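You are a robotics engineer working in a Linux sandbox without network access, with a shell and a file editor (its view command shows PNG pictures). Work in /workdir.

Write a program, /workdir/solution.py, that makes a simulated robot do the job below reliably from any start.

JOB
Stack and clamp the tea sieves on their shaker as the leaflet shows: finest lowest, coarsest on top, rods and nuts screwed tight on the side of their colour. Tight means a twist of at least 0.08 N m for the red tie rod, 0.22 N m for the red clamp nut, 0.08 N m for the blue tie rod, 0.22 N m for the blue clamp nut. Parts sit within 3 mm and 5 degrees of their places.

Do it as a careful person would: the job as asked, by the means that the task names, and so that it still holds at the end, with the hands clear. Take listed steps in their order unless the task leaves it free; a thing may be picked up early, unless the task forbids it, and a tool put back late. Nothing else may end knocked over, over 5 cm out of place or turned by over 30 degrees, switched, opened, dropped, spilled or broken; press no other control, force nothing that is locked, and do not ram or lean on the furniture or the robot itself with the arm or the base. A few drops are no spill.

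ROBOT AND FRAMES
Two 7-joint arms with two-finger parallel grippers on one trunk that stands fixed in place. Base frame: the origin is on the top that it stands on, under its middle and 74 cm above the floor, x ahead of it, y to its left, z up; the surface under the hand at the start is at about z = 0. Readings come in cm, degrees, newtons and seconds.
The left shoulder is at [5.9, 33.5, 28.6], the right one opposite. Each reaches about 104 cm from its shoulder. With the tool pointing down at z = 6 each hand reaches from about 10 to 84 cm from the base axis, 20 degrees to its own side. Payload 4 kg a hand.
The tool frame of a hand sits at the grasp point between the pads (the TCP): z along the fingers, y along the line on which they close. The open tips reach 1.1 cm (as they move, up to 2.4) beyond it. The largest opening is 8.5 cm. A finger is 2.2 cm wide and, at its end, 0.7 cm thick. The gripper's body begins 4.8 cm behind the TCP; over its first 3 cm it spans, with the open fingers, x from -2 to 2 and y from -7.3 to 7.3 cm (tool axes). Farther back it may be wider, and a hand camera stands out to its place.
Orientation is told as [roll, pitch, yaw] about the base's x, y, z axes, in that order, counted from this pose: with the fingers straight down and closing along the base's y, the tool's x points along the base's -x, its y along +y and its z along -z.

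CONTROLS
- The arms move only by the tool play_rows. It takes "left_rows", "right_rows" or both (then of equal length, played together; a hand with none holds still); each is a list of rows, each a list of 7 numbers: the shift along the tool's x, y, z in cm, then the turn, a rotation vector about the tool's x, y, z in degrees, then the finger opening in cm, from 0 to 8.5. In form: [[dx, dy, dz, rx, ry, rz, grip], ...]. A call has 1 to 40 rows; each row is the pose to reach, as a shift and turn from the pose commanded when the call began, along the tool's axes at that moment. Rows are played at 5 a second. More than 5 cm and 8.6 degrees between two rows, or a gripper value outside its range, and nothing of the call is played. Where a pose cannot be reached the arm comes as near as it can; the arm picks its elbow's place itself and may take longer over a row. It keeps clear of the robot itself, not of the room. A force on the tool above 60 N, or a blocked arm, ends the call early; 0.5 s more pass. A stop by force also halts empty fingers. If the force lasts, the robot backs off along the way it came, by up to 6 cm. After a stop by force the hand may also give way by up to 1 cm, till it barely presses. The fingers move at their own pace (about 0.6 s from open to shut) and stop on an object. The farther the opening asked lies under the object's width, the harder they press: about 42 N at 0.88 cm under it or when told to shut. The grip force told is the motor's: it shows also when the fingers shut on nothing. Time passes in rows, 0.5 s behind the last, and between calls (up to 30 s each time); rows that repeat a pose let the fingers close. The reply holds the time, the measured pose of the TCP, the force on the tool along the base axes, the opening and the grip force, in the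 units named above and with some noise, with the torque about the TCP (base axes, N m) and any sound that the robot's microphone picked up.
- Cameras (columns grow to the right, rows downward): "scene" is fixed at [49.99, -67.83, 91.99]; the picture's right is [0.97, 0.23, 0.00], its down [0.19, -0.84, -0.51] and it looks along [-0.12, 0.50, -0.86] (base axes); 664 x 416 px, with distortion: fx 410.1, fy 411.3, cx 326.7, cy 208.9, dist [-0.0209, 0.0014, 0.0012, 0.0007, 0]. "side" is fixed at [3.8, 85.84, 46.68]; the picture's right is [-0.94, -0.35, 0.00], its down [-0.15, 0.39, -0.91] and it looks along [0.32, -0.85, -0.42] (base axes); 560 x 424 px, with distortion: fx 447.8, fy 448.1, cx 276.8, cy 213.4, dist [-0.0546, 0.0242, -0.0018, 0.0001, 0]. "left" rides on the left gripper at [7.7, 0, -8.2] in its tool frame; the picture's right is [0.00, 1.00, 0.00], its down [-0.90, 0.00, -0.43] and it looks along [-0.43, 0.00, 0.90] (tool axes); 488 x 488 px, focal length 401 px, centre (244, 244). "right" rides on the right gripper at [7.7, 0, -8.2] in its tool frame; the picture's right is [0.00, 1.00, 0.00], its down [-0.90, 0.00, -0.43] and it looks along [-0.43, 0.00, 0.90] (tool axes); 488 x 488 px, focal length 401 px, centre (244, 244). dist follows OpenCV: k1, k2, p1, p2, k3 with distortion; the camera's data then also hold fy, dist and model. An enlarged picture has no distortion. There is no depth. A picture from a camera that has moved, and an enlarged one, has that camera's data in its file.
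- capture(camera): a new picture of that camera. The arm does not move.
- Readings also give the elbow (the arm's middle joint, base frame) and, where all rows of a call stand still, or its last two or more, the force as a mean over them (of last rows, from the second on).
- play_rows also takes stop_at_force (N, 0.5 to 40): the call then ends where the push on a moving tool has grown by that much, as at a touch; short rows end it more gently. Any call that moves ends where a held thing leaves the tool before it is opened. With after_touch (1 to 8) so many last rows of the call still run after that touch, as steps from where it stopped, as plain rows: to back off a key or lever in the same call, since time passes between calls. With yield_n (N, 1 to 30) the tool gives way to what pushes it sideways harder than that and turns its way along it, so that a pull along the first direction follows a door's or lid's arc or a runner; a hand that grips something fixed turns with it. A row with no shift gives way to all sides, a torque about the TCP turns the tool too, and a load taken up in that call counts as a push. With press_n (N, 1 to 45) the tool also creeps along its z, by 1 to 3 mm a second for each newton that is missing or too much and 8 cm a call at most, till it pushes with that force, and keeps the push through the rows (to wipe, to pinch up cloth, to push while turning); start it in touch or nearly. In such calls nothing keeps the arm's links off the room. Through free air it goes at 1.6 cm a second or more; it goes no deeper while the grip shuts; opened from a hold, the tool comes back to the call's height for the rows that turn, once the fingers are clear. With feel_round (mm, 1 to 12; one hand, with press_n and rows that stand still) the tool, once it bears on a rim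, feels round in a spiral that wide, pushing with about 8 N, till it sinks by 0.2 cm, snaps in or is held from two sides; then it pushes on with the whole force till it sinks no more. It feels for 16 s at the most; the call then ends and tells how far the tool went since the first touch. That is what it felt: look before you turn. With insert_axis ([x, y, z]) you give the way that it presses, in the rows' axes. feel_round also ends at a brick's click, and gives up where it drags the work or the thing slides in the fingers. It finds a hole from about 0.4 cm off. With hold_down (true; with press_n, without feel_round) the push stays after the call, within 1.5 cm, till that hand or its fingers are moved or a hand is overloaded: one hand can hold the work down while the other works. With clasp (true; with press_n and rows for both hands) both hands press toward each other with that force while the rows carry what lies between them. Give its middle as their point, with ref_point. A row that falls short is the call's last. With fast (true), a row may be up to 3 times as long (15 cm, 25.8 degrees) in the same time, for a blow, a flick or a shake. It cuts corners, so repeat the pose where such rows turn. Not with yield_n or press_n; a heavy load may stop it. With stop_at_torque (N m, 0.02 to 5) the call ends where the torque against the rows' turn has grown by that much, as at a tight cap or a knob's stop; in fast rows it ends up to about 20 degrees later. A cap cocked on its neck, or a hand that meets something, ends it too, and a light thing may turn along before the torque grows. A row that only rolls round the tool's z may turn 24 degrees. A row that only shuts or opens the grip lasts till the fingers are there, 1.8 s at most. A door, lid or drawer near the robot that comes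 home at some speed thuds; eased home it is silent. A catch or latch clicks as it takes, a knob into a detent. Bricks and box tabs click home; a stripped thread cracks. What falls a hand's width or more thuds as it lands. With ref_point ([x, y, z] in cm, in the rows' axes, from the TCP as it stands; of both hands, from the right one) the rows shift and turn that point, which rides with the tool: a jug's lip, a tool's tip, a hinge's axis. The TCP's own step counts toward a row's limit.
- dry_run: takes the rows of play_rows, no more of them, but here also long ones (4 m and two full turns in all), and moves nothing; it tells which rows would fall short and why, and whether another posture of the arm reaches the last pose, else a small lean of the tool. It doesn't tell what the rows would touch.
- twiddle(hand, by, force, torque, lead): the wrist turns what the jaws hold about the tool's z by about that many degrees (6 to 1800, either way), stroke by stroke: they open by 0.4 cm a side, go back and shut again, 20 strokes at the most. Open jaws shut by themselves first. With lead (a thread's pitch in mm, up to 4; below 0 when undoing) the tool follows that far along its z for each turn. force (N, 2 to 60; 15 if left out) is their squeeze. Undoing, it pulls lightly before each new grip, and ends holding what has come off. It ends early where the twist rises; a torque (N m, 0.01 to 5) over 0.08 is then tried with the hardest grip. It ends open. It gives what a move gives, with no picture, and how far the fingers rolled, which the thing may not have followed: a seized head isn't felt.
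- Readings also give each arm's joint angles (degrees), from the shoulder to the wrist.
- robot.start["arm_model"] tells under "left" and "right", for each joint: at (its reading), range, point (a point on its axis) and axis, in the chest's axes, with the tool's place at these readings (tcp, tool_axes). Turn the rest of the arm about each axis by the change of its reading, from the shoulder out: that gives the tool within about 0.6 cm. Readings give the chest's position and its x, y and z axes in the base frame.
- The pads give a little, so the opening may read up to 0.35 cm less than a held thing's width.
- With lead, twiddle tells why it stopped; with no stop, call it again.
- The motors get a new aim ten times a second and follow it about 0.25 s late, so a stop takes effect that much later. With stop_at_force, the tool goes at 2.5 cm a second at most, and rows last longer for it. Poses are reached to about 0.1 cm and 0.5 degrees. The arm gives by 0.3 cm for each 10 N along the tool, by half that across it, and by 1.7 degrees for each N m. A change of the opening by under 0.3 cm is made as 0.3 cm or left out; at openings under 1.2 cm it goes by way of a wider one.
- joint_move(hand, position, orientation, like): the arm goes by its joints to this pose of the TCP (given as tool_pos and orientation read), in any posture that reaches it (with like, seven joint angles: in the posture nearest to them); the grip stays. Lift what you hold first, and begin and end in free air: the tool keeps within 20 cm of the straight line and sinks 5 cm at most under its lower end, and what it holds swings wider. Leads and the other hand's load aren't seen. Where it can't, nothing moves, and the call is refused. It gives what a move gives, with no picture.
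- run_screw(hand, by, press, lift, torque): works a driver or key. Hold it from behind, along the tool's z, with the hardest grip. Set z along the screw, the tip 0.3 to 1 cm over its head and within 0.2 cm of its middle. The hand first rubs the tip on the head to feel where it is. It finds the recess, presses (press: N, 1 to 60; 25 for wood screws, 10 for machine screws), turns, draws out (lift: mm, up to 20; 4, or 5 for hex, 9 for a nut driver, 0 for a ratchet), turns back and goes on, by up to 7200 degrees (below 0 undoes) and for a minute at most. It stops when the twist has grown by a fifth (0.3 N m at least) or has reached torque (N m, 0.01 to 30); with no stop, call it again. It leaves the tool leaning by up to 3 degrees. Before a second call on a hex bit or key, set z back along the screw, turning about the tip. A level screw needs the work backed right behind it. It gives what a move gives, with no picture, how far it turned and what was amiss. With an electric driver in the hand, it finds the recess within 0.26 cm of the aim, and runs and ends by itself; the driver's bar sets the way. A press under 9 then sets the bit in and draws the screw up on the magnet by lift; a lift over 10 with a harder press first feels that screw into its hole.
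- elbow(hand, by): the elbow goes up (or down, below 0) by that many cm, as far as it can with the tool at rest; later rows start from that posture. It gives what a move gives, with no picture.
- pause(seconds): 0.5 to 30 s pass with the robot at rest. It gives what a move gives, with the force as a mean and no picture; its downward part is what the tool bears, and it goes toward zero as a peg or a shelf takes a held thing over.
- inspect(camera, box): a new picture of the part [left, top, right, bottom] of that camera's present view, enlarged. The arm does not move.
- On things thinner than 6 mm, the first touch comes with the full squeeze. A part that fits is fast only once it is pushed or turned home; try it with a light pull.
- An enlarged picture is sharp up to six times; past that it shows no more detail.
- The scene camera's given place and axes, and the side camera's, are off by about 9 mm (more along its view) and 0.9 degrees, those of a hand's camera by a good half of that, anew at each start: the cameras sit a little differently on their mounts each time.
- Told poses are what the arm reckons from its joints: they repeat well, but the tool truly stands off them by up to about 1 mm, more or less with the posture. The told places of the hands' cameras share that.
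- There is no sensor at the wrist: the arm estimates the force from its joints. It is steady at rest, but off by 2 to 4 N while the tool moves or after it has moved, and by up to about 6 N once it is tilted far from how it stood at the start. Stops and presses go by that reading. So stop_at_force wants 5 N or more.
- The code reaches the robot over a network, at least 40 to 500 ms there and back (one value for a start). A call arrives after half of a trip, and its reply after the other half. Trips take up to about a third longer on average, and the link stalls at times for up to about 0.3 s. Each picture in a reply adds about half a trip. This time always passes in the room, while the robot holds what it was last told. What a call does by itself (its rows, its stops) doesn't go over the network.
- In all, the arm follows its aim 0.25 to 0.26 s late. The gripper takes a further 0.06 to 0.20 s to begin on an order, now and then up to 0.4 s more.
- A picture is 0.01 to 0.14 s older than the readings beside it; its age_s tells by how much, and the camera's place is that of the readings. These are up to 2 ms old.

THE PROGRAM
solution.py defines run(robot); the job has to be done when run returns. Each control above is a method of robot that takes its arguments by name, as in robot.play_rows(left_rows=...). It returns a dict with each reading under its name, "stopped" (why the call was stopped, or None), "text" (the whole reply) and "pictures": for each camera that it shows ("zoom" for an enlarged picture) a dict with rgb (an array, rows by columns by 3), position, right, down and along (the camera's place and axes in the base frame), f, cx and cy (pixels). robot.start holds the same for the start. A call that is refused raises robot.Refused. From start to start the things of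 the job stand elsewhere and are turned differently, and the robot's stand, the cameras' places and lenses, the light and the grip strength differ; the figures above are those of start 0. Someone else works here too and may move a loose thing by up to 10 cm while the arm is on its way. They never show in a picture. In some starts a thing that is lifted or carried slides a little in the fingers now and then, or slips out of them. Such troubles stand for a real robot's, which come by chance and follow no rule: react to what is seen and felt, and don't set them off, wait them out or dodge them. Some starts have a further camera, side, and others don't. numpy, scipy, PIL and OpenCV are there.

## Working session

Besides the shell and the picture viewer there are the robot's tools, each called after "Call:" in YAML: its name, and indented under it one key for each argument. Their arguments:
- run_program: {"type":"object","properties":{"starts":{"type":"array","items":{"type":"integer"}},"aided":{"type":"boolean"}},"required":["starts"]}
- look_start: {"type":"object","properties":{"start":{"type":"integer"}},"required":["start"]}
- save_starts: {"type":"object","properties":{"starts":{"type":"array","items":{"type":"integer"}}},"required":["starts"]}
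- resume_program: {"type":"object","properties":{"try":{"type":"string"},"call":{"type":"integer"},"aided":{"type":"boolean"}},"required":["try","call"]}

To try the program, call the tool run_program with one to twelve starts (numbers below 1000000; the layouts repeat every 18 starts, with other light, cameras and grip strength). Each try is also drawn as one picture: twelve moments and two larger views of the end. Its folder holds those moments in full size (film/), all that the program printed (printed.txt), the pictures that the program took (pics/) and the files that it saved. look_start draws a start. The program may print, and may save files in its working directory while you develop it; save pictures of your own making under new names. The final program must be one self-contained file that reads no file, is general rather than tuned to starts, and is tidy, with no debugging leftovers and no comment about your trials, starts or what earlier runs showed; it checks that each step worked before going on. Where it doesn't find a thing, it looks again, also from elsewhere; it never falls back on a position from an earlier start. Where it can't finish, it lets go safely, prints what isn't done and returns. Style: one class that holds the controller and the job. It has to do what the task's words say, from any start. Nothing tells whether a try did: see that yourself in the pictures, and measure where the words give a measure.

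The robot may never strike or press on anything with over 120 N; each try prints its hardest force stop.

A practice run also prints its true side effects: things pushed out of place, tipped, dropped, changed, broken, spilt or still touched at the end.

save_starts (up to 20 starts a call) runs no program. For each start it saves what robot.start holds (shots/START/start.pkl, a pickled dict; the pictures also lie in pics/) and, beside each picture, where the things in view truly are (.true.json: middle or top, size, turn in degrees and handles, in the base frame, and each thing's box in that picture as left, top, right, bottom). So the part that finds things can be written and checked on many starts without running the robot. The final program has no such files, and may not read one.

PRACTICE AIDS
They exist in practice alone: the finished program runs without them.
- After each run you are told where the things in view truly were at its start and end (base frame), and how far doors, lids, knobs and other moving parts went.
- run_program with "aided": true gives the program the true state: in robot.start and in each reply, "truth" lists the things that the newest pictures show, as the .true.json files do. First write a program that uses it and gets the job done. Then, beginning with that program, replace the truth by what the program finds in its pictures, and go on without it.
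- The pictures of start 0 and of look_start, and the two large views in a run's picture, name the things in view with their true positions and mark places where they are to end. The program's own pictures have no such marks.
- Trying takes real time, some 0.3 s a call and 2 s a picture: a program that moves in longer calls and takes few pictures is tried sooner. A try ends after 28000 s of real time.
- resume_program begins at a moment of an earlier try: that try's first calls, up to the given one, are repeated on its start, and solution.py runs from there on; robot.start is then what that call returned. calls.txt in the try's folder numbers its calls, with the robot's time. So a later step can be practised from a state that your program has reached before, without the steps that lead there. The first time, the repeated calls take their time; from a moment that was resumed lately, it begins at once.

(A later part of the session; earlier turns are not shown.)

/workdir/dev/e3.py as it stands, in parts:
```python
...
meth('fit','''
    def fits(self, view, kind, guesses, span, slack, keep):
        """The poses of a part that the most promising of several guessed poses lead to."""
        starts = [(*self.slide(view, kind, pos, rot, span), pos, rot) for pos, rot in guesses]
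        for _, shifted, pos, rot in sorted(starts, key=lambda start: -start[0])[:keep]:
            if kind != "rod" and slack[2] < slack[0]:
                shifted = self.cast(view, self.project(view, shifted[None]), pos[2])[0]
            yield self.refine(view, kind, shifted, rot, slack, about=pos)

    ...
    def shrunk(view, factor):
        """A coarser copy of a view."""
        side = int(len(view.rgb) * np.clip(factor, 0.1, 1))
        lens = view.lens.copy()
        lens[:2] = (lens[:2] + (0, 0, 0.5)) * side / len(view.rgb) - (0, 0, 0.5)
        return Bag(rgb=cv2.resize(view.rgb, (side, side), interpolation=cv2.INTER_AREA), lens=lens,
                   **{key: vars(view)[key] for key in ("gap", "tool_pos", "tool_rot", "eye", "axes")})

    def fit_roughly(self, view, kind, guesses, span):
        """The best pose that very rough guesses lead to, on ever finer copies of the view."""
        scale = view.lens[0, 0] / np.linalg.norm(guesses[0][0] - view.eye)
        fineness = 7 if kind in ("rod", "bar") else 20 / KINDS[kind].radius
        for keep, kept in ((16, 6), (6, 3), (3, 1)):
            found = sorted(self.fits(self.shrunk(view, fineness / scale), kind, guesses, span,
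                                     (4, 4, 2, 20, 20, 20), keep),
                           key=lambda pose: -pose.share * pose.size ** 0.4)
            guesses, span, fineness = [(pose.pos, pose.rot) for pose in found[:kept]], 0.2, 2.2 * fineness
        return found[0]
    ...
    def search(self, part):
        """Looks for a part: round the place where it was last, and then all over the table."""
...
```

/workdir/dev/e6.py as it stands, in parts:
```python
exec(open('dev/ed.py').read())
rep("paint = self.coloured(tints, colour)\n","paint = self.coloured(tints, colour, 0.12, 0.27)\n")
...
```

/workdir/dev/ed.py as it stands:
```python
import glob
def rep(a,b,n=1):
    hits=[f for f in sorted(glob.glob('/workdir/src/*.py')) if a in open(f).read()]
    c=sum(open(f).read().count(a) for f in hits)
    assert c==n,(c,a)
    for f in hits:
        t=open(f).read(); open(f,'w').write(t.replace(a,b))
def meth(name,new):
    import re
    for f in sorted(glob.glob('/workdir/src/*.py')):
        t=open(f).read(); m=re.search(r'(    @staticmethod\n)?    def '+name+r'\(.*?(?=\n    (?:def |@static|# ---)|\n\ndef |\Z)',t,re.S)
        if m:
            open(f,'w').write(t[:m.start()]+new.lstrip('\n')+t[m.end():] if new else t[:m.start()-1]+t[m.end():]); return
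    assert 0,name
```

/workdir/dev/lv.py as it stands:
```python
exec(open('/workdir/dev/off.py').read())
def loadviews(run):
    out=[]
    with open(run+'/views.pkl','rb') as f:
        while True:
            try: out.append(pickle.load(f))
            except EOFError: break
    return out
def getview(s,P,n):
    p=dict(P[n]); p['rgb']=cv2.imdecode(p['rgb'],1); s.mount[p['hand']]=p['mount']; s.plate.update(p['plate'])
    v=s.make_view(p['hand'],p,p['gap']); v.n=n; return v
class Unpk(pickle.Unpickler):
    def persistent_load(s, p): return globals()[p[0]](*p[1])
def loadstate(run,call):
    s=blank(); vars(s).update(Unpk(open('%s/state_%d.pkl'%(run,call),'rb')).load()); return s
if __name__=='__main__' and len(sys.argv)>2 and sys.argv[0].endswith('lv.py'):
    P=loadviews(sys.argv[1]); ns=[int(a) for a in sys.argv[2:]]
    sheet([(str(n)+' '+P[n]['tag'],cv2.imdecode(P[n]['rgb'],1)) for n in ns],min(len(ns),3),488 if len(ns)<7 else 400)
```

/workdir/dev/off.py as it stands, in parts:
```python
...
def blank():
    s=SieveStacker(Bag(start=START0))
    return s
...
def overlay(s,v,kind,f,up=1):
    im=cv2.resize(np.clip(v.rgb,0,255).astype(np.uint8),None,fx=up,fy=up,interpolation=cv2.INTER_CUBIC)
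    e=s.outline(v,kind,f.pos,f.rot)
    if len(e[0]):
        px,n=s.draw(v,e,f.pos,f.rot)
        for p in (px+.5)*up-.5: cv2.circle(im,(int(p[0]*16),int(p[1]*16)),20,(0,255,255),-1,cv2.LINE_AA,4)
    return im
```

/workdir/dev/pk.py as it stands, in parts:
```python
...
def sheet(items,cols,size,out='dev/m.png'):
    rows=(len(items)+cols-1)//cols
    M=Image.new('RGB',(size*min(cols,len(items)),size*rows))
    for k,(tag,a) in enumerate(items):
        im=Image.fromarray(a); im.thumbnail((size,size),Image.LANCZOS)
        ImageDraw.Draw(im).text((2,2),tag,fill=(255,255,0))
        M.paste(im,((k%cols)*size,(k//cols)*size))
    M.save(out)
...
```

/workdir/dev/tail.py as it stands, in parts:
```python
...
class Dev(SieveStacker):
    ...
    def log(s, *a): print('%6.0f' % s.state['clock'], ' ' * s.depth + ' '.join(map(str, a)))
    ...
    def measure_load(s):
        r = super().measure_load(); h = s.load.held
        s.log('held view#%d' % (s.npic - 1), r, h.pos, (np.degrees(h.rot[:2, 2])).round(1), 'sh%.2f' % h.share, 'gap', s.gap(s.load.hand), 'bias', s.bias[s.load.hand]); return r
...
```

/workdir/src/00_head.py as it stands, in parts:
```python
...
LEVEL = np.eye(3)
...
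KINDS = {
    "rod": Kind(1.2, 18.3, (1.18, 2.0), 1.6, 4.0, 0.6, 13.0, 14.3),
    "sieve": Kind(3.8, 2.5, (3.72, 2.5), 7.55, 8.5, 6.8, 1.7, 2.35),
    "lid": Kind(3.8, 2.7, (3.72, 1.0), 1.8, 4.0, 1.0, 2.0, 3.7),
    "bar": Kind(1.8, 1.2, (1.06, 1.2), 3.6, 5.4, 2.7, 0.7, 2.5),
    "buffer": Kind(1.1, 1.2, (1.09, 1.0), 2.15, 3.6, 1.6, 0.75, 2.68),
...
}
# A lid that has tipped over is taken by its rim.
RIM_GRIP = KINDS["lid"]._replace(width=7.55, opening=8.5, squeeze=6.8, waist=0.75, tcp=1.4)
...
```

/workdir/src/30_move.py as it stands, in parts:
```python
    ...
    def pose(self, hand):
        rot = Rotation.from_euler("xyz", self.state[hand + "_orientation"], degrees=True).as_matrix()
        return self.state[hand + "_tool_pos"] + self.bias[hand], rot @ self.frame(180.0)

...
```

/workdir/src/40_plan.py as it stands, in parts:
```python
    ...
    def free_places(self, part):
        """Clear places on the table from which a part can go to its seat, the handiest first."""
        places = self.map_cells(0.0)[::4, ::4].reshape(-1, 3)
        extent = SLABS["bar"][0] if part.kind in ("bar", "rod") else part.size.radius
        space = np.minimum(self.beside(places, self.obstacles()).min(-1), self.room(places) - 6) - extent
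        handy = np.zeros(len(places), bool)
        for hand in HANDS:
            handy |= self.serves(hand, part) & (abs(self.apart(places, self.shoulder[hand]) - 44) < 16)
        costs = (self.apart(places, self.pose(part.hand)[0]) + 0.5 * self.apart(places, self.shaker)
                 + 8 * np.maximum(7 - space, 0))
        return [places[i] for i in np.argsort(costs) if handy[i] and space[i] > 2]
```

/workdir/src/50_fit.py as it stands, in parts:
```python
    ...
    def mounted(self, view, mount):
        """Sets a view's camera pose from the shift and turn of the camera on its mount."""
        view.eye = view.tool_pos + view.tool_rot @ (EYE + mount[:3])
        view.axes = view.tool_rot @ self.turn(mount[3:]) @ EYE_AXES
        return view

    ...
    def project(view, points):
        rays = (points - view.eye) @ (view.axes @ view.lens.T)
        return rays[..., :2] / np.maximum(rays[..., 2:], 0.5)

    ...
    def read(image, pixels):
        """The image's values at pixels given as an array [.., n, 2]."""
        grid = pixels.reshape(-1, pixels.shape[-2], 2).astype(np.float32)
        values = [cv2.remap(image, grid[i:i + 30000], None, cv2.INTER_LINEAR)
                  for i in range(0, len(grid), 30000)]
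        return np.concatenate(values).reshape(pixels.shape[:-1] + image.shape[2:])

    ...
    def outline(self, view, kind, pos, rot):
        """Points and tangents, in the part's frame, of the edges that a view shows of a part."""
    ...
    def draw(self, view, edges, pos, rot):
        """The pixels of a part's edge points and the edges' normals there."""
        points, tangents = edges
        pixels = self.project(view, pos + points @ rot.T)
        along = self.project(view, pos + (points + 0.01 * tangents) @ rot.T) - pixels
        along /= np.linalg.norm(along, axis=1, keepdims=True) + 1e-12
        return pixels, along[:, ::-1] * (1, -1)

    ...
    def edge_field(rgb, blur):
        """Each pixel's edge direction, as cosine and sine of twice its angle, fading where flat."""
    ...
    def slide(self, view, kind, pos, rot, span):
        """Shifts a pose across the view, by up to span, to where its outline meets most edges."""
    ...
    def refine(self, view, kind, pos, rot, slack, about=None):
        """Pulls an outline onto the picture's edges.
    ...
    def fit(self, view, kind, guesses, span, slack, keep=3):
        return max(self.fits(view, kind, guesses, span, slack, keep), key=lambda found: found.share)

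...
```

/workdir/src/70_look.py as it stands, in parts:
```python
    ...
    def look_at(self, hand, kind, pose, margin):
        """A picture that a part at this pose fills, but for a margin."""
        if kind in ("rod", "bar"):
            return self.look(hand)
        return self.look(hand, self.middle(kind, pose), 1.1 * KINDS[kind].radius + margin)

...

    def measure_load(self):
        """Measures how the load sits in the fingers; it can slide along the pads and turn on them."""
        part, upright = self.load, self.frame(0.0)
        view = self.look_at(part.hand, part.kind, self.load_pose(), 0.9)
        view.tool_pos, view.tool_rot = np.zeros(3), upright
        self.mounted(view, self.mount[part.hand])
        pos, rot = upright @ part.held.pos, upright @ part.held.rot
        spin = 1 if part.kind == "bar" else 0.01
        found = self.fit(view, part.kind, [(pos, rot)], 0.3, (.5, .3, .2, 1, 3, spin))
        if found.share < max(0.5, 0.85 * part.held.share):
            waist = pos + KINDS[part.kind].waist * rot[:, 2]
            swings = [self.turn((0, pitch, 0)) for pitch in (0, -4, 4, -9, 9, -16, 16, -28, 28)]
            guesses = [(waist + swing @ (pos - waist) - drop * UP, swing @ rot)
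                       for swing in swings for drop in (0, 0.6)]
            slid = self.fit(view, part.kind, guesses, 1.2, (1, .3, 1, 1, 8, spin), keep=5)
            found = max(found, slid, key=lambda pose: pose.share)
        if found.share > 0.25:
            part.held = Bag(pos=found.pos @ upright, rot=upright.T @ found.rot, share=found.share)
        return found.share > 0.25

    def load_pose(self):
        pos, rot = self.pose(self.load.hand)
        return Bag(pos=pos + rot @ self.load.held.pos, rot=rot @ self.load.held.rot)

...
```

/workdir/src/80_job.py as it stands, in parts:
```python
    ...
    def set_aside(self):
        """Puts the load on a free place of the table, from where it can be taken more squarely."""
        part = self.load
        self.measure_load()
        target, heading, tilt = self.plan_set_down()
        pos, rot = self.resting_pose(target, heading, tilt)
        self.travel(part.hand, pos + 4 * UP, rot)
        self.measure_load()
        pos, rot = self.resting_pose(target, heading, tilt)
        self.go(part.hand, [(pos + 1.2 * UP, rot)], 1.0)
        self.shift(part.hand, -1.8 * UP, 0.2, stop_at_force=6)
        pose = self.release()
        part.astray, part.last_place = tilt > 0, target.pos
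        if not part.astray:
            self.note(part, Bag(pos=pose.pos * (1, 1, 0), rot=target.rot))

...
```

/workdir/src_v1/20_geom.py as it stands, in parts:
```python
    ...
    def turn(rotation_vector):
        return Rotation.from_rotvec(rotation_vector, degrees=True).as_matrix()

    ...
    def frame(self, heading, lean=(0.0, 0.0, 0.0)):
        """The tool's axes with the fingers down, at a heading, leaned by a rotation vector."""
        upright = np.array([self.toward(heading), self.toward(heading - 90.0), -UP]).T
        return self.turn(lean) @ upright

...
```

```bash
cd /workdir && grep -B1 -A9 '!!' runs/020_start{1,8,15}/log.txt | grep -v "Setback\|=====\|RAISED" | sed -E 's/runs.020_start//; s/.log.txt//' | grep -v "plan_grasp\|fit_roughly" | cut -c1-200; sed -n '/!!/,/twiddle/p' runs/020_start10/log.txt | cut -c1-210
```

```text
1-   172 measure view#22 rod <[ 32.43 -17.4    0.99] lean[-0.   0.2]> (1.00) 0.50 -> <[ 32.4  -17.39   0.98] lean[-0.   0.2] sh0.85>
1:   180 !! 82 play_rows the red tie rod has left the fingers None [([32.48, -17.36, 16.97], 1.65)] None
1-   184 stock [23] red_tie_rod:[ 32.3 -17.4   1. ]0.83
1-   184 strange_spots view#23 red tie rod -> ([ 30.52 -18.22   2.2 ])
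1-   187 measure view#24 rod <[ 32.32 -17.41   0.84] lean[0.  0.2] sh0.86> (1.00) 0.30 -> <[ 32.35 -17.4    0.99] lean[0.  0.2] sh0.85>
1-   187 note red tie rod <[ 32.35 -17.4    0.99] lean[0.  0.2] sh0.85> -> None
1-   187 search red tie rod -> None
--
8-   964 grasp orange sieve <hand=left heading=351.00 pitch=0 rot=h-9 t0.1 cost=1.19 gap=1.30> -> True
8:   967 !! 327 play_rows the orange sieve has left the fingers stopped in row 8 (left hand): the held thing left the tool; the commanded pose is now the measured one [([22.12, -21.87, 20.88], 6.8)] N
8-   971 stock [71] orange_sieve:[ 14.1 -19.1   0.1]0.71
8-   971 strange_spots view#71 orange sieve -> ([ 13.92 -18.95   1.2 ])
8-   974 measure view#72 sieve <[ 13.76 -18.79   0.84] lean[14.7 17.9] sh0.55> (0.00) 0.30 -> <[ 14.13 -19.11   0.04] lean[0.1 0.1] sh0.64>
--
8-  1108 grasp lid <hand=left heading=342.00 pitch=0 rot=h-18 t0.1 cost=0.28 gap=1.46> -> True
8:  1111 !! 409 play_rows the lid has left the fingers stopped in row 10 (left hand): the held thing left the tool; the commanded pose is now the measured one [([40.93, 6.96, 8.51], 1.04)] None
8-  1116 stock [88] lid:[41.8  9.8 -0. ]0.83
8-  1116 strange_spots view#88 lid -> ([41.88  9.75  1.2 ])
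8-  1118 measure view#89 lid <[41.71  9.98 -0.71] lean[1.5 1.1] sh0.65> (0.00) 0.30 -> <[41.85  9.79  0.01] lean[0. 0.] sh0.64>
8-  1118 note lid <[41.85  9.79  0.01] lean[0. 0.] sh0.64> -> None
8-  1118 search lid -> None
--
15-   944 measure view#73 sieve <[20.49 29.42  0.07] lean[-0.  0.]> (0) 0.50 -> <[20.49 29.42  0.05] lean[-0.1  0. ] sh0.68>
15:   951 !! 354 play_rows the red sieve has left the fingers stopped in row 4 (right hand): the held thing left the tool; the commanded pose is now the measured one [([20.58, 29.48, 4.19], 6.81)] Non
15-   956 stock [74] red_sieve:[20.5 29.2  0.1]0.80
15-   956 strange_spots view#74 red sieve -> ([20.54 28.75  1.2 ])
15-   958 measure view#75 sieve <[20.73 29.14  3.16] lean[-100.7 -133.6] sh0.60> (0.00) 0.30 -> <[20.38 29.35  2.49] lean[ -11.4 -179.6] sh0.50>
15-   958 note red sieve <[20.38 29.35  2.49] lean[ -11.4 -179.6] sh0.50> -> None
15-   958 search red sieve -> None
--
15-  1222 measure view#107 buffer <[ 39.66 -47.89   0.03] lean[0. 0.]> (0) 0.50 -> <[ 39.66 -47.92   0.05] lean[0. 0.] sh0.95>
15:  1230 !! 514 play_rows the buffer of the blue rod has left the fingers stopped in row 4 (right hand): the held thing left the tool; the commanded pose is now the measured one [([39.64, -47.94, 4.3
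15-  1234 stock [108] buffer_of_the_blue_rod:[ 39.5 -47.9  -0. ]0.83
15-  1234 strange_spots view#108 buffer of the blue rod -> ([ 39.69 -47.98   1.2 ],[ 29.16 -45.48   1.7 ],[ 38.69 -23.22   3.7 ])
15-  1236 measure view#109 buffer <[ 39.4  -47.88   0.17] lean[3.3 8.3] sh0.96> (0.00) 0.30 -> <[ 39.55 -47.94   0.02] lean[ 0. -0.] sh0.88>
   181 !! 82 play_rows the red tie rod has left the fingers stopped in row 7 (left hand): the held thing left the tool; the commanded pose is now the measured one [([30.5, -0.72, 20.65], 0.54)] None
   181 put_on RAISED the red tie rod has left the fingers
Setback: the red tie rod has left the fingers
   181 ===== red tie rod call 82
   191 joint_move left [37.9, -3.2, 60.6, 90.8, 2.7, 90.7, -2.3] -> [-6.9, -0.7, 18.3, 90.1, 0.1, 90.4, 0.2] 3.6 s
   198 stock [23] red_tie_rod:None
   198 strange_spots view#23 red tie rod -> ([31.67 -6.81  1.2 ],[ 41.36 -10.73   1.2 ])
   201 fit_roughly view#24 rod (([30.12 -6.18  1.2 ],h136 t90.0)) 1.60 -> <[30.33 -6.    1.96] lean[37.9 86.7] sh0.54>
   201 measure view#24 rod <[30.33 -6.    1.96] lean[37.9 86.7] sh0.54> (0.00) 0.30 -> <[30.33 -6.01  1.95] lean[37.9 86.7] sh0.53>
   203 fit_roughly view#25 rod (([ 42.91 -11.36   1.2 ],h136 t90.0)) 1.60 -> <[ 43.09 -11.51   1.04] lean[-31.  -85.7] sh0.36>
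   203 measure view#25 rod <[ 43.09 -11.51   1.04] lean[-31.  -85.7] sh0.36> (0.00) 0.30 -> <[ 43.09 -11.47   1.15] lean[-31.2 -84.4] sh0.34>
   203 note red tie rod <[30.33 -6.01  1.95] lean[37.9 86.7] sh0.53> -> None
   203 search red tie rod -> None
   203 plan_grasp red tie rod -> <hand=right heading=-23.60 pitch=60 rot=h-24 t34.6 cost=7.62 gap=0.43>
   209 measure view#26 rod <[30.33 -6.01  1.95] lean[37.9 86.7]> (0.00) 0.80 -> <[30.79 -6.33  1.19] lean[35.1 83. ] sh0.66>
   209 plan_grasp red tie rod -> <hand=right heading=-22.91 pitch=60 rot=h-23 t30.1 cost=6.74 gap=0.43>
   213 measure view#27 rod <[30.79 -6.33  1.19] lean[35.1 83. ]> (0.00) 0.50 -> <[30.14 -6.09  1.14] lean[35.8 85.1] sh0.79>
   224 grasp red tie rod <hand=right heading=-22.91 pitch=60 rot=h-23 t30.1 cost=6.74 gap=0.43> -> True
   231 held view#28 True [-10.03   0.05  10.96] [45.1 -0.1] sh0.49 gap 1.6 bias [ 0.07  0.07 -0.13]
   235 held view#29 True [-8.45 -0.02 12.04] [39.1  0. ] sh0.51 gap 1.6 bias [ 0.07  0.04 -0.14]
   240 line_up [-0.04  0.13  1.49] -> [ 0.   -0.03  0.05] tilt 0.4 moves 1
   243 lower (5.8, 6) -0.45 off [-0.01 -0.03] gap 1.6
   244 held view#30 True [-8.35 -0.04 11.97] [38.9  0.1] sh0.48 gap 1.6 bias [ 0.11  0.07 -0.14]
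   248 put_on -> True
   249 measure view#31 rod <[34.59 22.04  5.8 ] lean[0. 0.]> (5.80) 0.60 -> <[34.43 23.    5.8 ] lean[ 0.  -0.1] sh0.35>
   252 measure view#32 rod <[34.59 22.04  5.8 ] lean[0. 0.]> (5.80) 0.60 -> <[34.57 22.58  5.8 ] lean[0.  0.1] sh0.42>
   254 measure view#33 rod <[34.59 22.04  5.8 ] lean[0. 0.]> (5.80) 0.60 -> <[34.61 22.32  5.8 ] lean[-0.  -0.1] sh0.33>
   254 seated right red tie rod -> False
   254 ===== red tie rod call 127
   268 stock [34] red_tie_rod:[35.  20.4  5. ]0.83
   268 strange_spots view#34 red tie rod -> ([31.77 20.88  6.2 ])
   271 fit_roughly view#35 rod (([35.03 20.44  4.98],h-153 t179.8)) 1.60 -> <[34.95 20.44  4.73] lean[ 0. -0.] sh0.83>
   271 measure view#35 rod <[34.95 20.44  4.73] lean[ 0. -0.] sh0.83> (5.00) 0.30 -> <[35.   20.44  4.99] lean[0.  0.1] sh0.84>
   273 fit_roughly view#36 rod (([34.47 21.96  5.8 ],h-90 t180.0)) 1.60 -> <[34.96 20.44  4.76] lean[ 0. -0.] sh0.89>
   273 measure view#36 rod <[34.96 20.44  4.76] lean[ 0. -0.] sh0.89> (5.00) 0.30 -> <[35.   20.44  4.99] lean[0.1 0.1] sh0.87>
   273 note red tie rod <[35.   20.44  4.99] lean[0.1 0.1] sh0.87> -> None
   273 search red tie rod -> None
   273 plan_grasp red tie rod -> <hand=left heading=333.00 pitch=0 rot=h-27 t0.1 cost=0.18 gap=12.05>
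   276 measure view#37 rod <[35.   20.44  4.99] lean[0.1 0.1]> (5.00) 0.80 -> <[34.98 20.43  4.99] lean[0.  0.1] sh0.86>
   276 plan_grasp red tie rod -> <hand=left heading=333.00 pitch=0 rot=h-27 t0.1 cost=0.18 gap=12.04>
   281 measure view#38 rod <[34.98 20.43  4.99] lean[0.  0.1]> (5.00) 0.50 -> <[34.99 20.44  4.98] lean[0.1 0.1] sh0.86>
   291 grasp red tie rod <hand=left heading=333.00 pitch=0 rot=h-27 t0.1 cost=0.18 gap=12.04> -> True
   294 held view#39 True [ 0.    0.07 14.34] [-0.3 -0.2] sh0.88 gap 1.6 bias [-0.09 -0.02 -0.12]
   297 held view#40 True [-0.01  0.06 14.37] [-0.3 -0.1] sh0.86 gap 1.6 bias [-0.03  0.01 -0.11]
   306 line_up [-0.01  0.1   0.86] -> [-0.01  0.05  0.07] tilt 0.3 moves 4
   308 * 163 play_rows left [34.47 21.99 20.05] F [0.8, 0.5, -2.1] gap 1.6 q7 -7.0 stopped in row 11 (left hand): ASKED; the com 
   308 lower (5.8, 6) -0.13 off [-0.02  0.01] gap 1.6
   312 put_on -> True
   313 measure view#41 rod <[34.47 21.96  5.8 ] lean[0. 0.]> (5.80) 0.60 -> <[34.45 21.95  5.78] lean[0.  0.2] sh0.84>
   313 seated left red tie rod -> True
   380 * 170 twiddle left [34.42 21.96 19.65] F [0.2, 1.5, -0.6] gap 2.48 q7 152.4  {'fingers rolled': 880.0, 'strokes': 6}
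```

```bash
cd /workdir && cat > /tmp/a.py <<'E'
exec(open('dev/lv.py').read())
ims=[]
P=loadviews('runs/020_start10'); s=blank()
for n in (23,27): ims.append((str(n),cv2.imdecode(P[n]['rgb'],1)))
for n in (28,29):
    v=getview(s,P,n); h=Bag(**P[n+1]['held']); ims.append((str(n),overlay(s,v,'rod',Bag(pos=v.tool_pos+v.tool_rot@h.pos,rot=v.tool_rot@h.rot))))
ims.append(('30',cv2.imdecode(P[30]['rgb'],1)))
P=loadviews('runs/020_start15'); ims.append(('75',cv2.imdecode(P[75]['rgb'],1)))
sheet(ims,3,440)
E
python3 /tmp/a.py; grep -A8 "958 search" runs/020_start15/log.txt | cut -c1-200
```

```text
   958 search red sieve -> None
   958 plan_grasp red sieve -> <hand=left heading=9.00 pitch=135 rot=h-16 t45.0 cost=20.31 gap=0.55>
   975 fit_roughly view#76 sieve (([20.38 29.35 -0.01],h0 t180.0),([20.38 29.83  0.08],h0 t157.5),([19.96 29.59  0.08],h120 t157.5),([19.96 29.11  0.08],h-120 t157.5)) 1.40 -> <[20.58 29.27  0.  ] lea
   975 measure view#76 sieve <[20.38 29.35  2.49] lean[ -11.4 -179.6]> (0.00) 0.80 -> <[20.59 29.27  0.01] lean[-0.   0.2] sh0.78>
   975 plan_grasp red sieve -> <hand=right heading=81.00 pitch=0 rot=h81 t0.2 cost=1.94 gap=1.27>
   995 measure view#77 sieve <[20.59 29.27  0.01] lean[-0.   0.2]> (0.00) 0.50 -> <[20.52 29.35  0.06] lean[-0.1  0. ] sh0.68>
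  1004 grasp red sieve <hand=right heading=81.00 pitch=0 rot=h81 t0.2 cost=1.94 gap=1.27> -> True
  1012 held view#78 True [-0.04  0.01  2.44] [-0.1  0.1] sh0.73 gap 7.56 bias [-0.05  0.02 -0.1 ]
  1016 held view#79 True [-0.05  0.01  2.44] [-0.1  0. ] sh0.77 gap 7.56 bias [-0.03  0.04 -0.1 ]
```

View /workdir/dev/m.png

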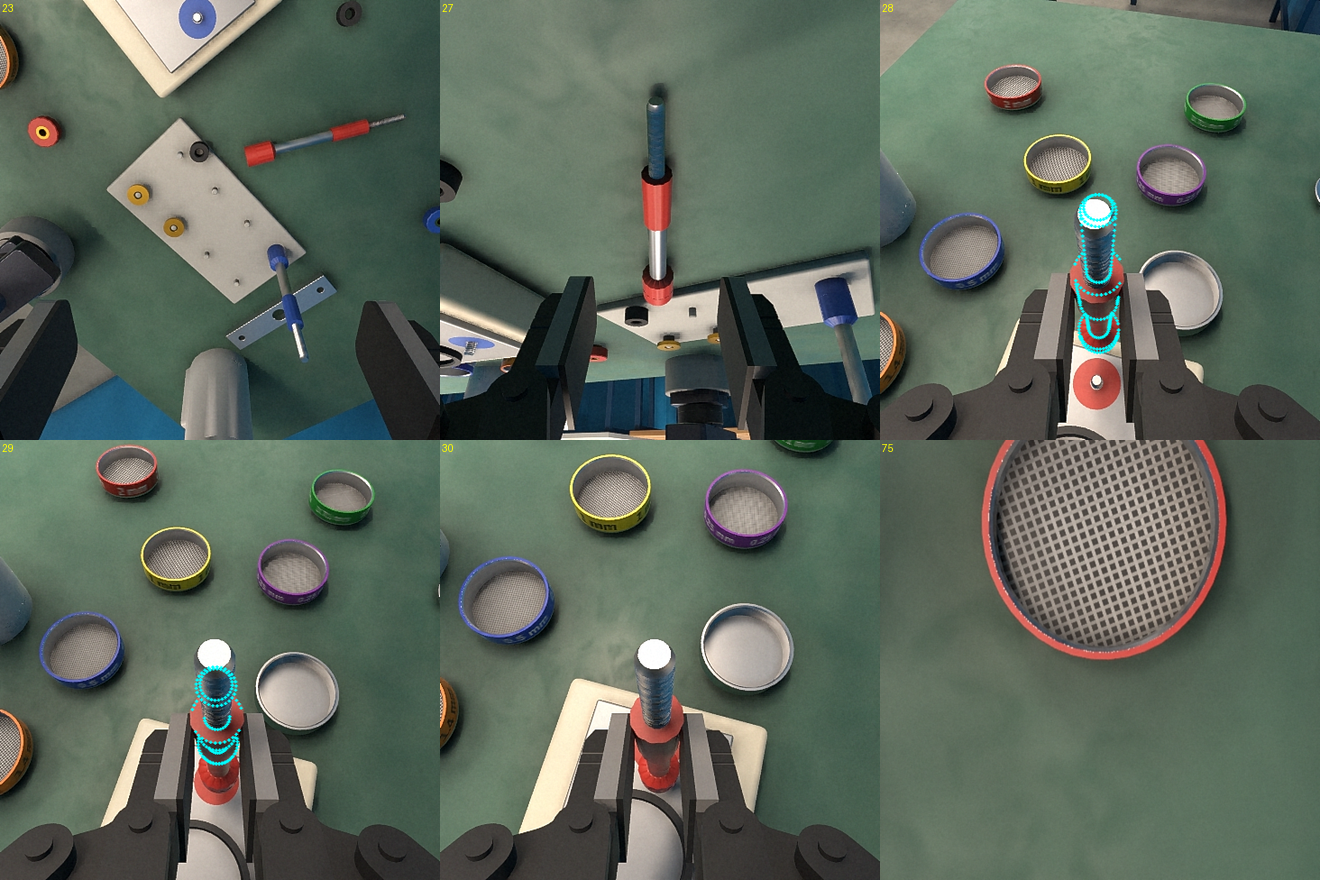

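```bash
cd /workdir && cat > /tmp/b.py <<'E'
import glob,re,collections,numpy as np
D=collections.defaultdict(list); H=collections.defaultdict(list)
for f in glob.glob('runs/020*/log.txt'):
    prev=''
    for l in open(f):
        if ' ===== ' in l: k=[w for w in ('nut','washer','buffer','bar','lid','pan','sieve','rod') if w in l][0]
        m=re.search(r'lower \(.*?\) (\S+)',l)
        if m: D[k].append((float(m.group(1)),'ASKED' in prev))
        m=re.search(r'held view.* sh(\S+)',l)
        if m: H[k].append(float(m.group(1)))
        prev=l
for k,v in D.items():
    a=np.sort([x for x,_ in v]); print(k,len(v),a[:4],np.median(a),a[-3:],'nostop',[x for x,s in v if not s],'held',np.sort(H[k])[:6],np.median(H[k]))
E
python3 /tmp/b.py
```

```text
rod 19 [-0.45 -0.25 -0.24 -0.23] -0.13 [-0.05 -0.04 -0.02] nostop [-0.45, -0.24] held [0.48 0.49 0.51 0.72 0.74 0.78] 0.84
pan 9 [-0.01  0.    0.01  0.01] 0.01 [0.02 0.03 0.03] nostop [] held [0.75 0.77 0.78 0.79 0.8  0.81] 0.84
sieve 55 [-0.02 -0.02 -0.02 -0.02] 0.02 [0.09 0.42 0.43] nostop [] held [0.49 0.51 0.56 0.59 0.59 0.6 ] 0.74
lid 9 [-0.03 -0.02 -0.01  0.  ] 0.0 [0.   0.01 0.02] nostop [] held [0.61 0.64 0.67 0.67 0.69 0.7 ] 0.72
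bar 9 [-0.13 -0.13 -0.11 -0.09] -0.08 [-0.07 -0.07 -0.06] nostop [] held [0.64 0.71 0.72 0.73 0.73 0.77] 0.795
buffer 21 [-0.29 -0.29 -0.26 -0.25] -0.14 [2.61 2.61 2.61] nostop [-0.23, -0.23, -0.29, -0.26, -0.29, -0.25, -0.24, -0.22, -0.11] held [0.73 0.75 0.75 0.76 0.77 0.79] 0.87
washer 18 [-0.24 -0.22 -0.2  -0.1 ] -0.04 [0.03 0.04 0.06] nostop [-0.2, -0.24, -0.22, -0.1] held [0.77 0.8  0.84 0.94 0.94 0.94] 0.96
nut 17 [0.01 0.08 0.08 0.08] 0.1 [0.14 0.62 0.62] nostop [] held [0.71 0.72 0.72 0.73 0.73 0.73] 0.75
```

```bash
cd /workdir && grep -B7 -A10 -m1 -E "lower .* (2\.61|0\.4[23]|0\.62) off" runs/020*/log.txt | sed -E 's/runs.020_start//; s/.log.txt//; s/stopped in row.*//; s/bias.*//' | cut -c1-170
```

```text
1-  1465 measure view#135 nut <[17.98  7.26  0.02] lean[-0.  0.]> (0) 0.50 -> <[17.98  7.25  0.05] lean[-0.  0.] sh0.65>
1-  1474 grasp nut of the red rod <hand=right heading=72.00 pitch=0 rot=h72 t0.0 cost=0.81 gap=0.48> -> True
1-  1478 measure_tip right 1 [34.57 21.93 27.9 ] h59 t0.2 -> [34.61 21.96 23.31]
1-  1481 held view#137 True [0.11 0.02 2.51] [-0.2  0.1] sh0.75 gap 3.36 
1-  1484 held view#138 True [0.13 0.02 2.49] [-0.4  0.4] sh0.76 gap 3.36 
1-  1488 line_up [0.04 0.02 0.88] -> [-0.   -0.05 -0.01] tilt 0.8 moves 2
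1-  1490 * 677 play_rows right [34.55 21.78 25.92] F [1.5, 1.9, 1.2] gap 3.36 q7 -18.1 
1:  1490 lower (22.8, 6) 0.62 off [ 0.01 -0.07] gap 3.36
1-  1492 * 678 play_rows right [34.55 21.81 25.92] F [2.7, 2.3, 1.4] gap 3.36 q7 -18.2 
1-  1492 lower (22.8, 8) 0.62 off [ 0.01 -0.02] gap 3.36
1-  1493 held view#139 True [0.13 0.01 2.49] [-0.4  0.5] sh0.76 gap 3.36 
1-  1496 held view#140 True [0.13 0.01 2.5 ] [-0.4  0.6] sh0.75 gap 3.36 
1-  1497 held view#141 True [0.11 0.01 2.51] [0.1 0.7] sh0.74 gap 3.36 
1-  1499 line_up [ 0.02 -0.1   0.88] -> [-0.03  0.02  0.05] tilt 0.6 moves 1
1-  1501 * 688 play_rows right [34.51 21.98 25.42] F [1.8, 0.7, 1.2] gap 3.36 q7 -18.3 
1-  1501 lower (22.8, 6) 0.11 off [-0.03  0.12] gap 3.36
1-  1504 put_on -> True
1-  1505 measure view#142 nut <[34.58 21.97 22.8 ] lean[0. 0.]> (22.80) 0.60 -> <[34.59 22.01 22.84] lean[-0.  0.] sh0.64>
--
12-  1254 measure view#100 buffer <[ 47.17 -13.11   0.03] lean[-0. -0.]> (0) 0.50 -> <[ 47.17 -13.11   0.03] lean[-0.1 -0. ] sh0.93>
12-  1263 grasp buffer of the red rod <hand=right heading=126.00 pitch=0 rot=h126 t0.0 cost=2.72 gap=0.41> -> True
12-  1268 measure_tip right 1 [34.38 -7.95 27.98] h45 t0.3 -> [34.4  -7.93 23.29]
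12-  1272 held view#102 True [-0.05  0.01  2.7 ] [ 0.6 -0.1] sh0.89 gap 2.04 
12-  1276 held view#103 True [-0.06  0.01  2.71] [ 0.8 -0. ] sh0.90 gap 2.04 
12-  1283 line_up [ 0.02 -0.04  0.93] -> [-0.03  0.03 -0.06] tilt 0.5 moves 3
12-  1285 * 503 play_rows right [34.47 -7.85 25.82] F [0.0, -3.1, 0.6] gap 2.04 q7 -2.4 
12:  1285 lower (20.5, 6) 2.61 off [0.04 0.04] gap 2.04
12-  1289 lower (20.5, 8) -0.26 off [0.05 0.05] gap 2.04
12-  1291 held view#104 True [-0.09  0.01  2.7 ] [ 2.8 -0.1] sh0.79 gap 2.04 
12-  1294 put_on -> True
12-  1296 measure view#105 buffer <[34.37 -7.96 20.5 ] lean[0. 0.]> (20.50) 0.60 -> <[34.44 -8.02 20.51] lean[-0.  0.] sh0.81>
12-  1296 seated right buffer of the red rod -> True
12-  1296 ===== buffer of the blue rod call 510
12-  1296 plan_grasp buffer of the blue rod -> <hand=right heading=144.00 pitch=0 rot=h144 t0.1 cost=2.30 gap=0.37>
12-  1303 stock [106] buffer_of_the_blue_rod:[ 49.  -22.6   0. ]0.83
12-  1304 measure view#107 buffer <[ 48.97 -22.64   0.01] lean[-0.1 -0.2]> (0) 0.80 -> <[ 48.97 -22.64   0.03] lean[-0. -0.] sh0.91>
12-  1304 plan_grasp buffer of the blue rod -> <hand=right heading=153.00 pitch=0 rot=h153 t0.0 cost=2.25 gap=0.41>
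--
15-   878 plan_grasp orange sieve -> <hand=left heading=324.00 pitch=0 rot=h-36 t0.1 cost=0.42 gap=1.34>
15-   883 measure view#66 sieve <[32.89  2.98  0.06] lean[0.1 0. ]> (0) 0.50 -> <[32.89  2.99  0.03] lean[0.1 0. ] sh0.66>
15-   891 grasp orange sieve <hand=left heading=324.00 pitch=0 rot=h-36 t0.1 cost=0.42 gap=1.34> -> True
15-   896 held view#67 True [ 0.22 -0.01  2.95] [-0.6  0.1] sh0.49 gap 7.44 
15-   903 held view#68 True [ 0.21 -0.01  2.95] [-0.6  0.1] sh0.51 gap 7.44 
15-   905 line_up [ 0.01 -0.09  0.86] -> [0.02 0.04 0.06] tilt 0.5 moves 1
15-   907 * 332 play_rows left [ 34.42 -14.87  17.88] F [0.0, -1.5, 0.7] gap 7.44 q7 -25.5 
15:   907 lower (14.5, 6) 0.42 off [0.03 0.03] gap 7.44
15-   909 * 333 play_rows left [ 34.43 -14.89  17.89] F [-0.2, -1.4, 1.2] gap 7.44 q7 -25.5 
15-   909 lower (14.5, 8) 0.43 off [0.04 0.01] gap 7.44
15-   910 held view#69 True [-0.08 -0.    3.36] [0.3 0.2] sh0.63 gap 7.44 
15-   914 put_on -> True
15-   915 measure view#70 sieve <[ 34.57 -15.01  14.5 ] lean[0. 0.]> (14.50) 0.60 -> <[ 34.35 -14.83  14.52] lean[0.1 0. ] sh0.61>
15-   915 seated left orange sieve -> True
15-   915 ===== red sieve call 339
15-   915 plan_grasp red sieve -> <hand=right heading=72.00 pitch=0 rot=h72 t0.9 cost=1.96 gap=1.33>
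15-   938 stock [71] red_sieve:[20.5 29.4  0.2]0.82
15-   939 measure view#72 sieve <[20.49 29.41  0.15] lean[-0.4  0.1]> (0) 0.80 -> <[20.49 29.42  0.07] lean[-0.  0.] sh0.72>
--
2-  1097 measure view#95 buffer <[  8.47 -25.02   0.02] lean[-0.  0.]> (0) 0.50 -> <[  8.44 -25.03   0.04] lean[-0.  0.] sh0.92>
2-  1105 grasp buffer of the red rod <hand=left heading=90.00 pitch=-26 rot=h90 t26.0 cost=4.02 gap=0.37> -> True
2-  1114 measure_tip left 1 [35.02 11.37 28.05] h-45 t26.3 -> [34.42 11.93 23.3 ]
2-  1117 held view#97 True [ 0.39 -0.    2.86] [-25.2   0.4] sh0.94 gap 2.12 
2-  1120 held view#98 True [ 0.38 -0.    2.88] [-25.1   0.4] sh0.93 gap 2.12 
2-  1122 line_up [-0.04  0.    0.89] -> [-0.01 -0.01  0.06] tilt 0.3 moves 1
2-  1124 * 471 play_rows left [35.07 11.31 25.85] F [-2.9, 0.7, 1.7] gap 2.12 q7 2.2 
2:  1124 lower (20.5, 6) 2.61 off [-0.01  0.02] gap 2.12
2-  1128 lower (20.5, 8) -0.24 off [0.02 0.07] gap 2.12
2-  1129 held view#99 True [ 0.3  -0.01  2.85] [-22.6   0.3] sh0.75 gap 2.12 
2-  1133 put_on -> True
2-  1134 measure view#100 buffer <[34.42 11.93 20.5 ] lean[0. 0.]> (20.50) 0.60 -> <[34.52 11.9  20.51] lean[0. 0.] sh0.86>
2-  1134 seated left buffer of the red rod -> True
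2-  1134 ===== buffer of the blue rod call 478
2-  1134 plan_grasp buffer of the blue rod -> <hand=right heading=27.00 pitch=0 rot=h27 t0.0 cost=0.83 gap=0.40>
2-  1145 stock [101] buffer_of_the_blue_rod:[ 43.2 -15.3   0. ]0.83
2-  1147 measure view#102 buffer <[ 43.19 -15.28   0.02] lean[0.1 0. ]> (0) 0.80 -> <[ 43.2  -15.29   0.04] lean[-0.  0.] sh0.94>
2-  1147 plan_grasp buffer of the blue rod -> <hand=right heading=27.00 pitch=0 rot=h27 t0.0 cost=0.82 gap=0.43>
```

```bash
cd /workdir && cp -r src src_v2 && cat > dev/e7.py <<'E'
exec(open('dev/ed.py').read())
meth('slide','''    def slide(self, view, kind, pos, rot, span, plane):
        """Shifts a pose in a plane, by up to span, to where its outline meets most edges."""
        edges = self.outline(view, kind, pos, rot)
        if len(edges[0]) < 12:
            return 0.0, pos
        points = pos + edges[0] @ rot.T
        scale = view.lens[0, 0] / max((points.mean(0) - view.eye) @ view.axes[:, 2], 1.0)
        step = max(1, round(span * scale / 22))
        fields = vars(view).setdefault("fields", {})
        if step not in fields:
            fields[step] = self.edge_field(view.rgb, max(1.0, 0.8 * step))
        _, normals = self.draw(view, edges, pos, rot)
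        count = int(span * scale / step + 1)
        shifts = step / scale * np.mgrid[-count:count + 1, -count:count + 1].reshape(2, -1).T @ plane
        wanted = np.c_[normals[:, 0] ** 2 - normals[:, 1] ** 2, 2 * normals.prod(1)]
        found = self.read(fields[step], self.project(view, shifts[:, None] + points))
        match = found.reshape(len(shifts), -1) @ wanted.ravel() / len(points)
        return match.max(), pos + shifts[match.argmax()]
''')
meth('fits','''    def fits(self, view, kind, guesses, span, slack, keep):
        """The poses of a part that the most promising of several guessed poses lead to."""
        plane = LEVEL[np.argsort(slack[:3])[1:]]
        starts = [(*self.slide(view, kind, pos, rot, span, plane), pos, rot) for pos, rot in guesses]
        for _, shifted, pos, rot in sorted(starts, key=lambda start: -start[0])[:keep]:
            yield self.refine(view, kind, shifted, rot, slack, about=pos)
''')
meth('measure_load','''    def measure_load(self):
        """Measures how the load sits in the fingers; it can slide along the pads and turn on them."""
        part, upright = self.load, self.frame(0.0)
        view = self.look_at(part.hand, part.kind, self.load_pose(), 0.9)
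        view.tool_pos, view.tool_rot = np.zeros(3), upright
        self.mounted(view, self.mount[part.hand])
        pos, rot = upright @ part.held.pos, upright @ part.held.rot
        spin = 1 if part.kind == "bar" else 0.01
        found = self.fit(view, part.kind, [(pos, rot)], 0.3, (.5, .3, .2, 1, 3, spin))
        if found.share < (0.9 * part.held.share if part.held.share > 0.6 else 0.7):
            waist, slack = pos + part.size.waist * rot[:, 2], (2, .3, 2, 1, 10, spin)
            swings = [self.turn((0, pitch, 0)) for pitch in range(-60, 61, 2 if part.kind in LONG else 5)]
            rough = self.fit_roughly(view, part.kind, [(waist + swing @ (pos - waist), swing @ rot)
                                                       for swing in swings], 1.4, slack)
            slid = self.fit(view, part.kind, [(rough.pos, rough.rot)], 0.3, slack)
            found = slid if slid.share > found.share + 0.02 else found
        if found.share > 0.25:
            part.held = Bag(pos=found.pos @ upright, rot=upright.T @ found.rot, share=found.share)
        return found.share > 0.25
''')
meth('fit_roughly','''    def fit_roughly(self, view, kind, guesses, span, slack=(4, 4, 2, 20, 20, 20)):
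        """The best pose that very rough guesses lead to, on ever finer copies of the view."""
        scale = view.lens[0, 0] / np.linalg.norm(guesses[0][0] - view.eye)
        fineness = 7 if kind in LONG else 20 / KINDS[kind].radius
        for keep, kept in ((16, 6), (6, 3), (3, 1)):
            found = sorted(self.fits(self.shrunk(view, fineness / scale), kind, guesses, span, slack, keep),
                           key=lambda pose: -pose.share * pose.size ** 0.4)
            guesses, span, fineness = [(pose.pos, pose.rot) for pose in found[:kept]], 0.2, 2.2 * fineness
        return found[0]
''')
rep('''# A lid that has tipped''','''LONG = ("rod", "bar")
# A lid that has tipped''')
rep('in ("rod", "bar")','in LONG',3)
rep('in ("bar", "rod")','in LONG')
E
python3 dev/e7.py; cat > dev/held.py <<'E'
import os; os.environ['OMP_NUM_THREADS']=os.environ['OPENBLAS_NUM_THREADS']='1'
exec(open('dev/lv.py').read())
import re
def helds(run):
    for l in open(run+'/log.txt'):
        m=re.search(r' grasp (.*?) <hand',l)
        if m: name=m.group(1)
        m=re.search(r'held view#(\d+) \w+ (\[.*?\] \[.*?\]) sh(\S+)',l)
        if m: yield name,int(m.group(1)),m.group(2),float(m.group(3))
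def redo(P,name,n,held=None):
    s=blank(); v=getview(s,P,n); p=next(p for p in s.parts if p.name==name); p.hand=v.hand; p.held=held or Bag(**P[n]['held']); s.load=p
    s.look_at=lambda *a:v; t=time.time(); s.measure_load(); h=p.held; U=s.frame(0.)
    return '%s %s sh%.2f %.1fs'%(h.pos,np.degrees(h.rot[:2,2]).round(1),h.share,time.time()-t),overlay(s,v,p.kind,Bag(pos=U@h.pos,rot=U@h.rot))
if sys.argv[0].endswith('held.py'):
    ims=[]
    for run in [r for a in sys.argv[2:] for r in sorted(glob.glob('runs/'+a))]:
        P=loadviews(run)
        for name,n,txt,sh in helds(run):
            if sh<float(sys.argv[1]):
                r,im=redo(P,name,n); print(run[5:],n,name[:13],txt,sh,'=>',r); ims.append((run[14:]+' '+str(n),im))
    sheet(ims[:12],4,330)
E
python3 dev/held.py 0.61 '020*'
```

```text
020_start10 28 red tie rod [-10.03   0.05  10.96] [45.1 -0.1] 0.49 => [-9.4   0.08 10.48] [43.9 -0.4] sh0.75 1.7s
020_start10 29 red tie rod [-8.45 -0.02 12.04] [39.1  0. ] 0.51 => [-9.39  0.08 10.48] [43.9 -0.3] sh0.78 1.5s
020_start10 30 red tie rod [-8.35 -0.04 11.97] [38.9  0.1] 0.48 => [-9.39  0.07 10.48] [43.9 -0.3] sh0.79 1.4s
020_start15 67 orange sieve [ 0.22 -0.01  2.95] [-0.6  0.1] 0.49 => [-0.06 -0.01  3.35] [-0.   0.1] sh0.68 0.8s
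020_start15 68 orange sieve [ 0.21 -0.01  2.95] [-0.6  0.1] 0.51 => [-0.05 -0.01  3.35] [-0.1  0.1] sh0.70 0.9s
020_start16 68 yellow sieve [0.17 0.   2.34] [-0.8  0. ] 0.56 => [0.17 0.   2.34] [-0.8  0. ] sh0.57 0.7s
020_start16 69 yellow sieve [0.15 0.   2.36] [-0.7  0. ] 0.59 => [0.15 0.   2.36] [-0.7 -0. ] sh0.60 0.7s
020_start2 50 blue sieve [0.6  0.01 2.31] [-18.7  -0. ] 0.6 => [0.6  0.01 2.31] [-18.7  -0. ] sh0.60 0.1s
020_start8 53 blue sieve [-0.09  0.    2.37] [0.9 0. ] 0.6 => [-0.1   0.01  2.35] [0.3 0.1] sh0.65 0.7s
020_start8 59 green sieve [-0.01  0.01  2.45] [-0.2  0.2] 0.59 => [-0.01  0.01  2.45] [-0.2  0.2] sh0.58 0.7s
020_start8 60 green sieve [ 0.01 -0.    2.44] [-0.4  0.3] 0.6 => [ 0.01 -0.    2.44] [-0.4  0.3] sh0.60 0.8s
020_start8 76 orange sieve [0.03 0.01 2.37] [-0.1  0.2] 0.6 => [0.03 0.01 2.37] [-0.1  0.2] sh0.60 0.9s
```

```bash
cd /workdir && python3 -c "
import json,glob
f=sorted(glob.glob('shots/1/pics/*scene.true.json'))[0]; T=json.load(open(f)); print(type(T)); T=T if isinstance(T,list) else list(T.values())[0]
for t in T:
    if 'nut' in t['name'] or 'red tie' in t['name']: print(t)"
```

```text
<class 'dict'>Traceback (most recent call last):
  File "<string>", line 4, in <module>
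    for t in T:
             ^
TypeError: 'float' object is not iterable
```

```bash
cd /workdir && python3 -c "
import json,glob
f=sorted(glob.glob('shots/1/pics/*scene.true.json'))[0]; T=json.load(open(f)); print(list(T))
for t in T['things']:
    if 'red clamp' in t['name'] or 'red tie' in t['name']: print(t)"
```

```text
['time_s', 'things']
{'name': 'red tie rod', 'centre': [32.5, -17.4, 10.1], 'size': [2.4, 2.4, 18.3], 'yaw': -88.0, 'tilt': 0, 'foot_top_z': [1.0, 19.3], 'box': [318, 73, 324, 126]}
{'name': 'red clamp nut', 'centre': [35.3, -1.6, 1.4], 'size': [3.4, 3.2, 1.6], 'yaw': -23.0, 'tilt': 40, 'foot_top_z': [-0.3, 3.0], 'box': [303, 145, 314, 156]}
```

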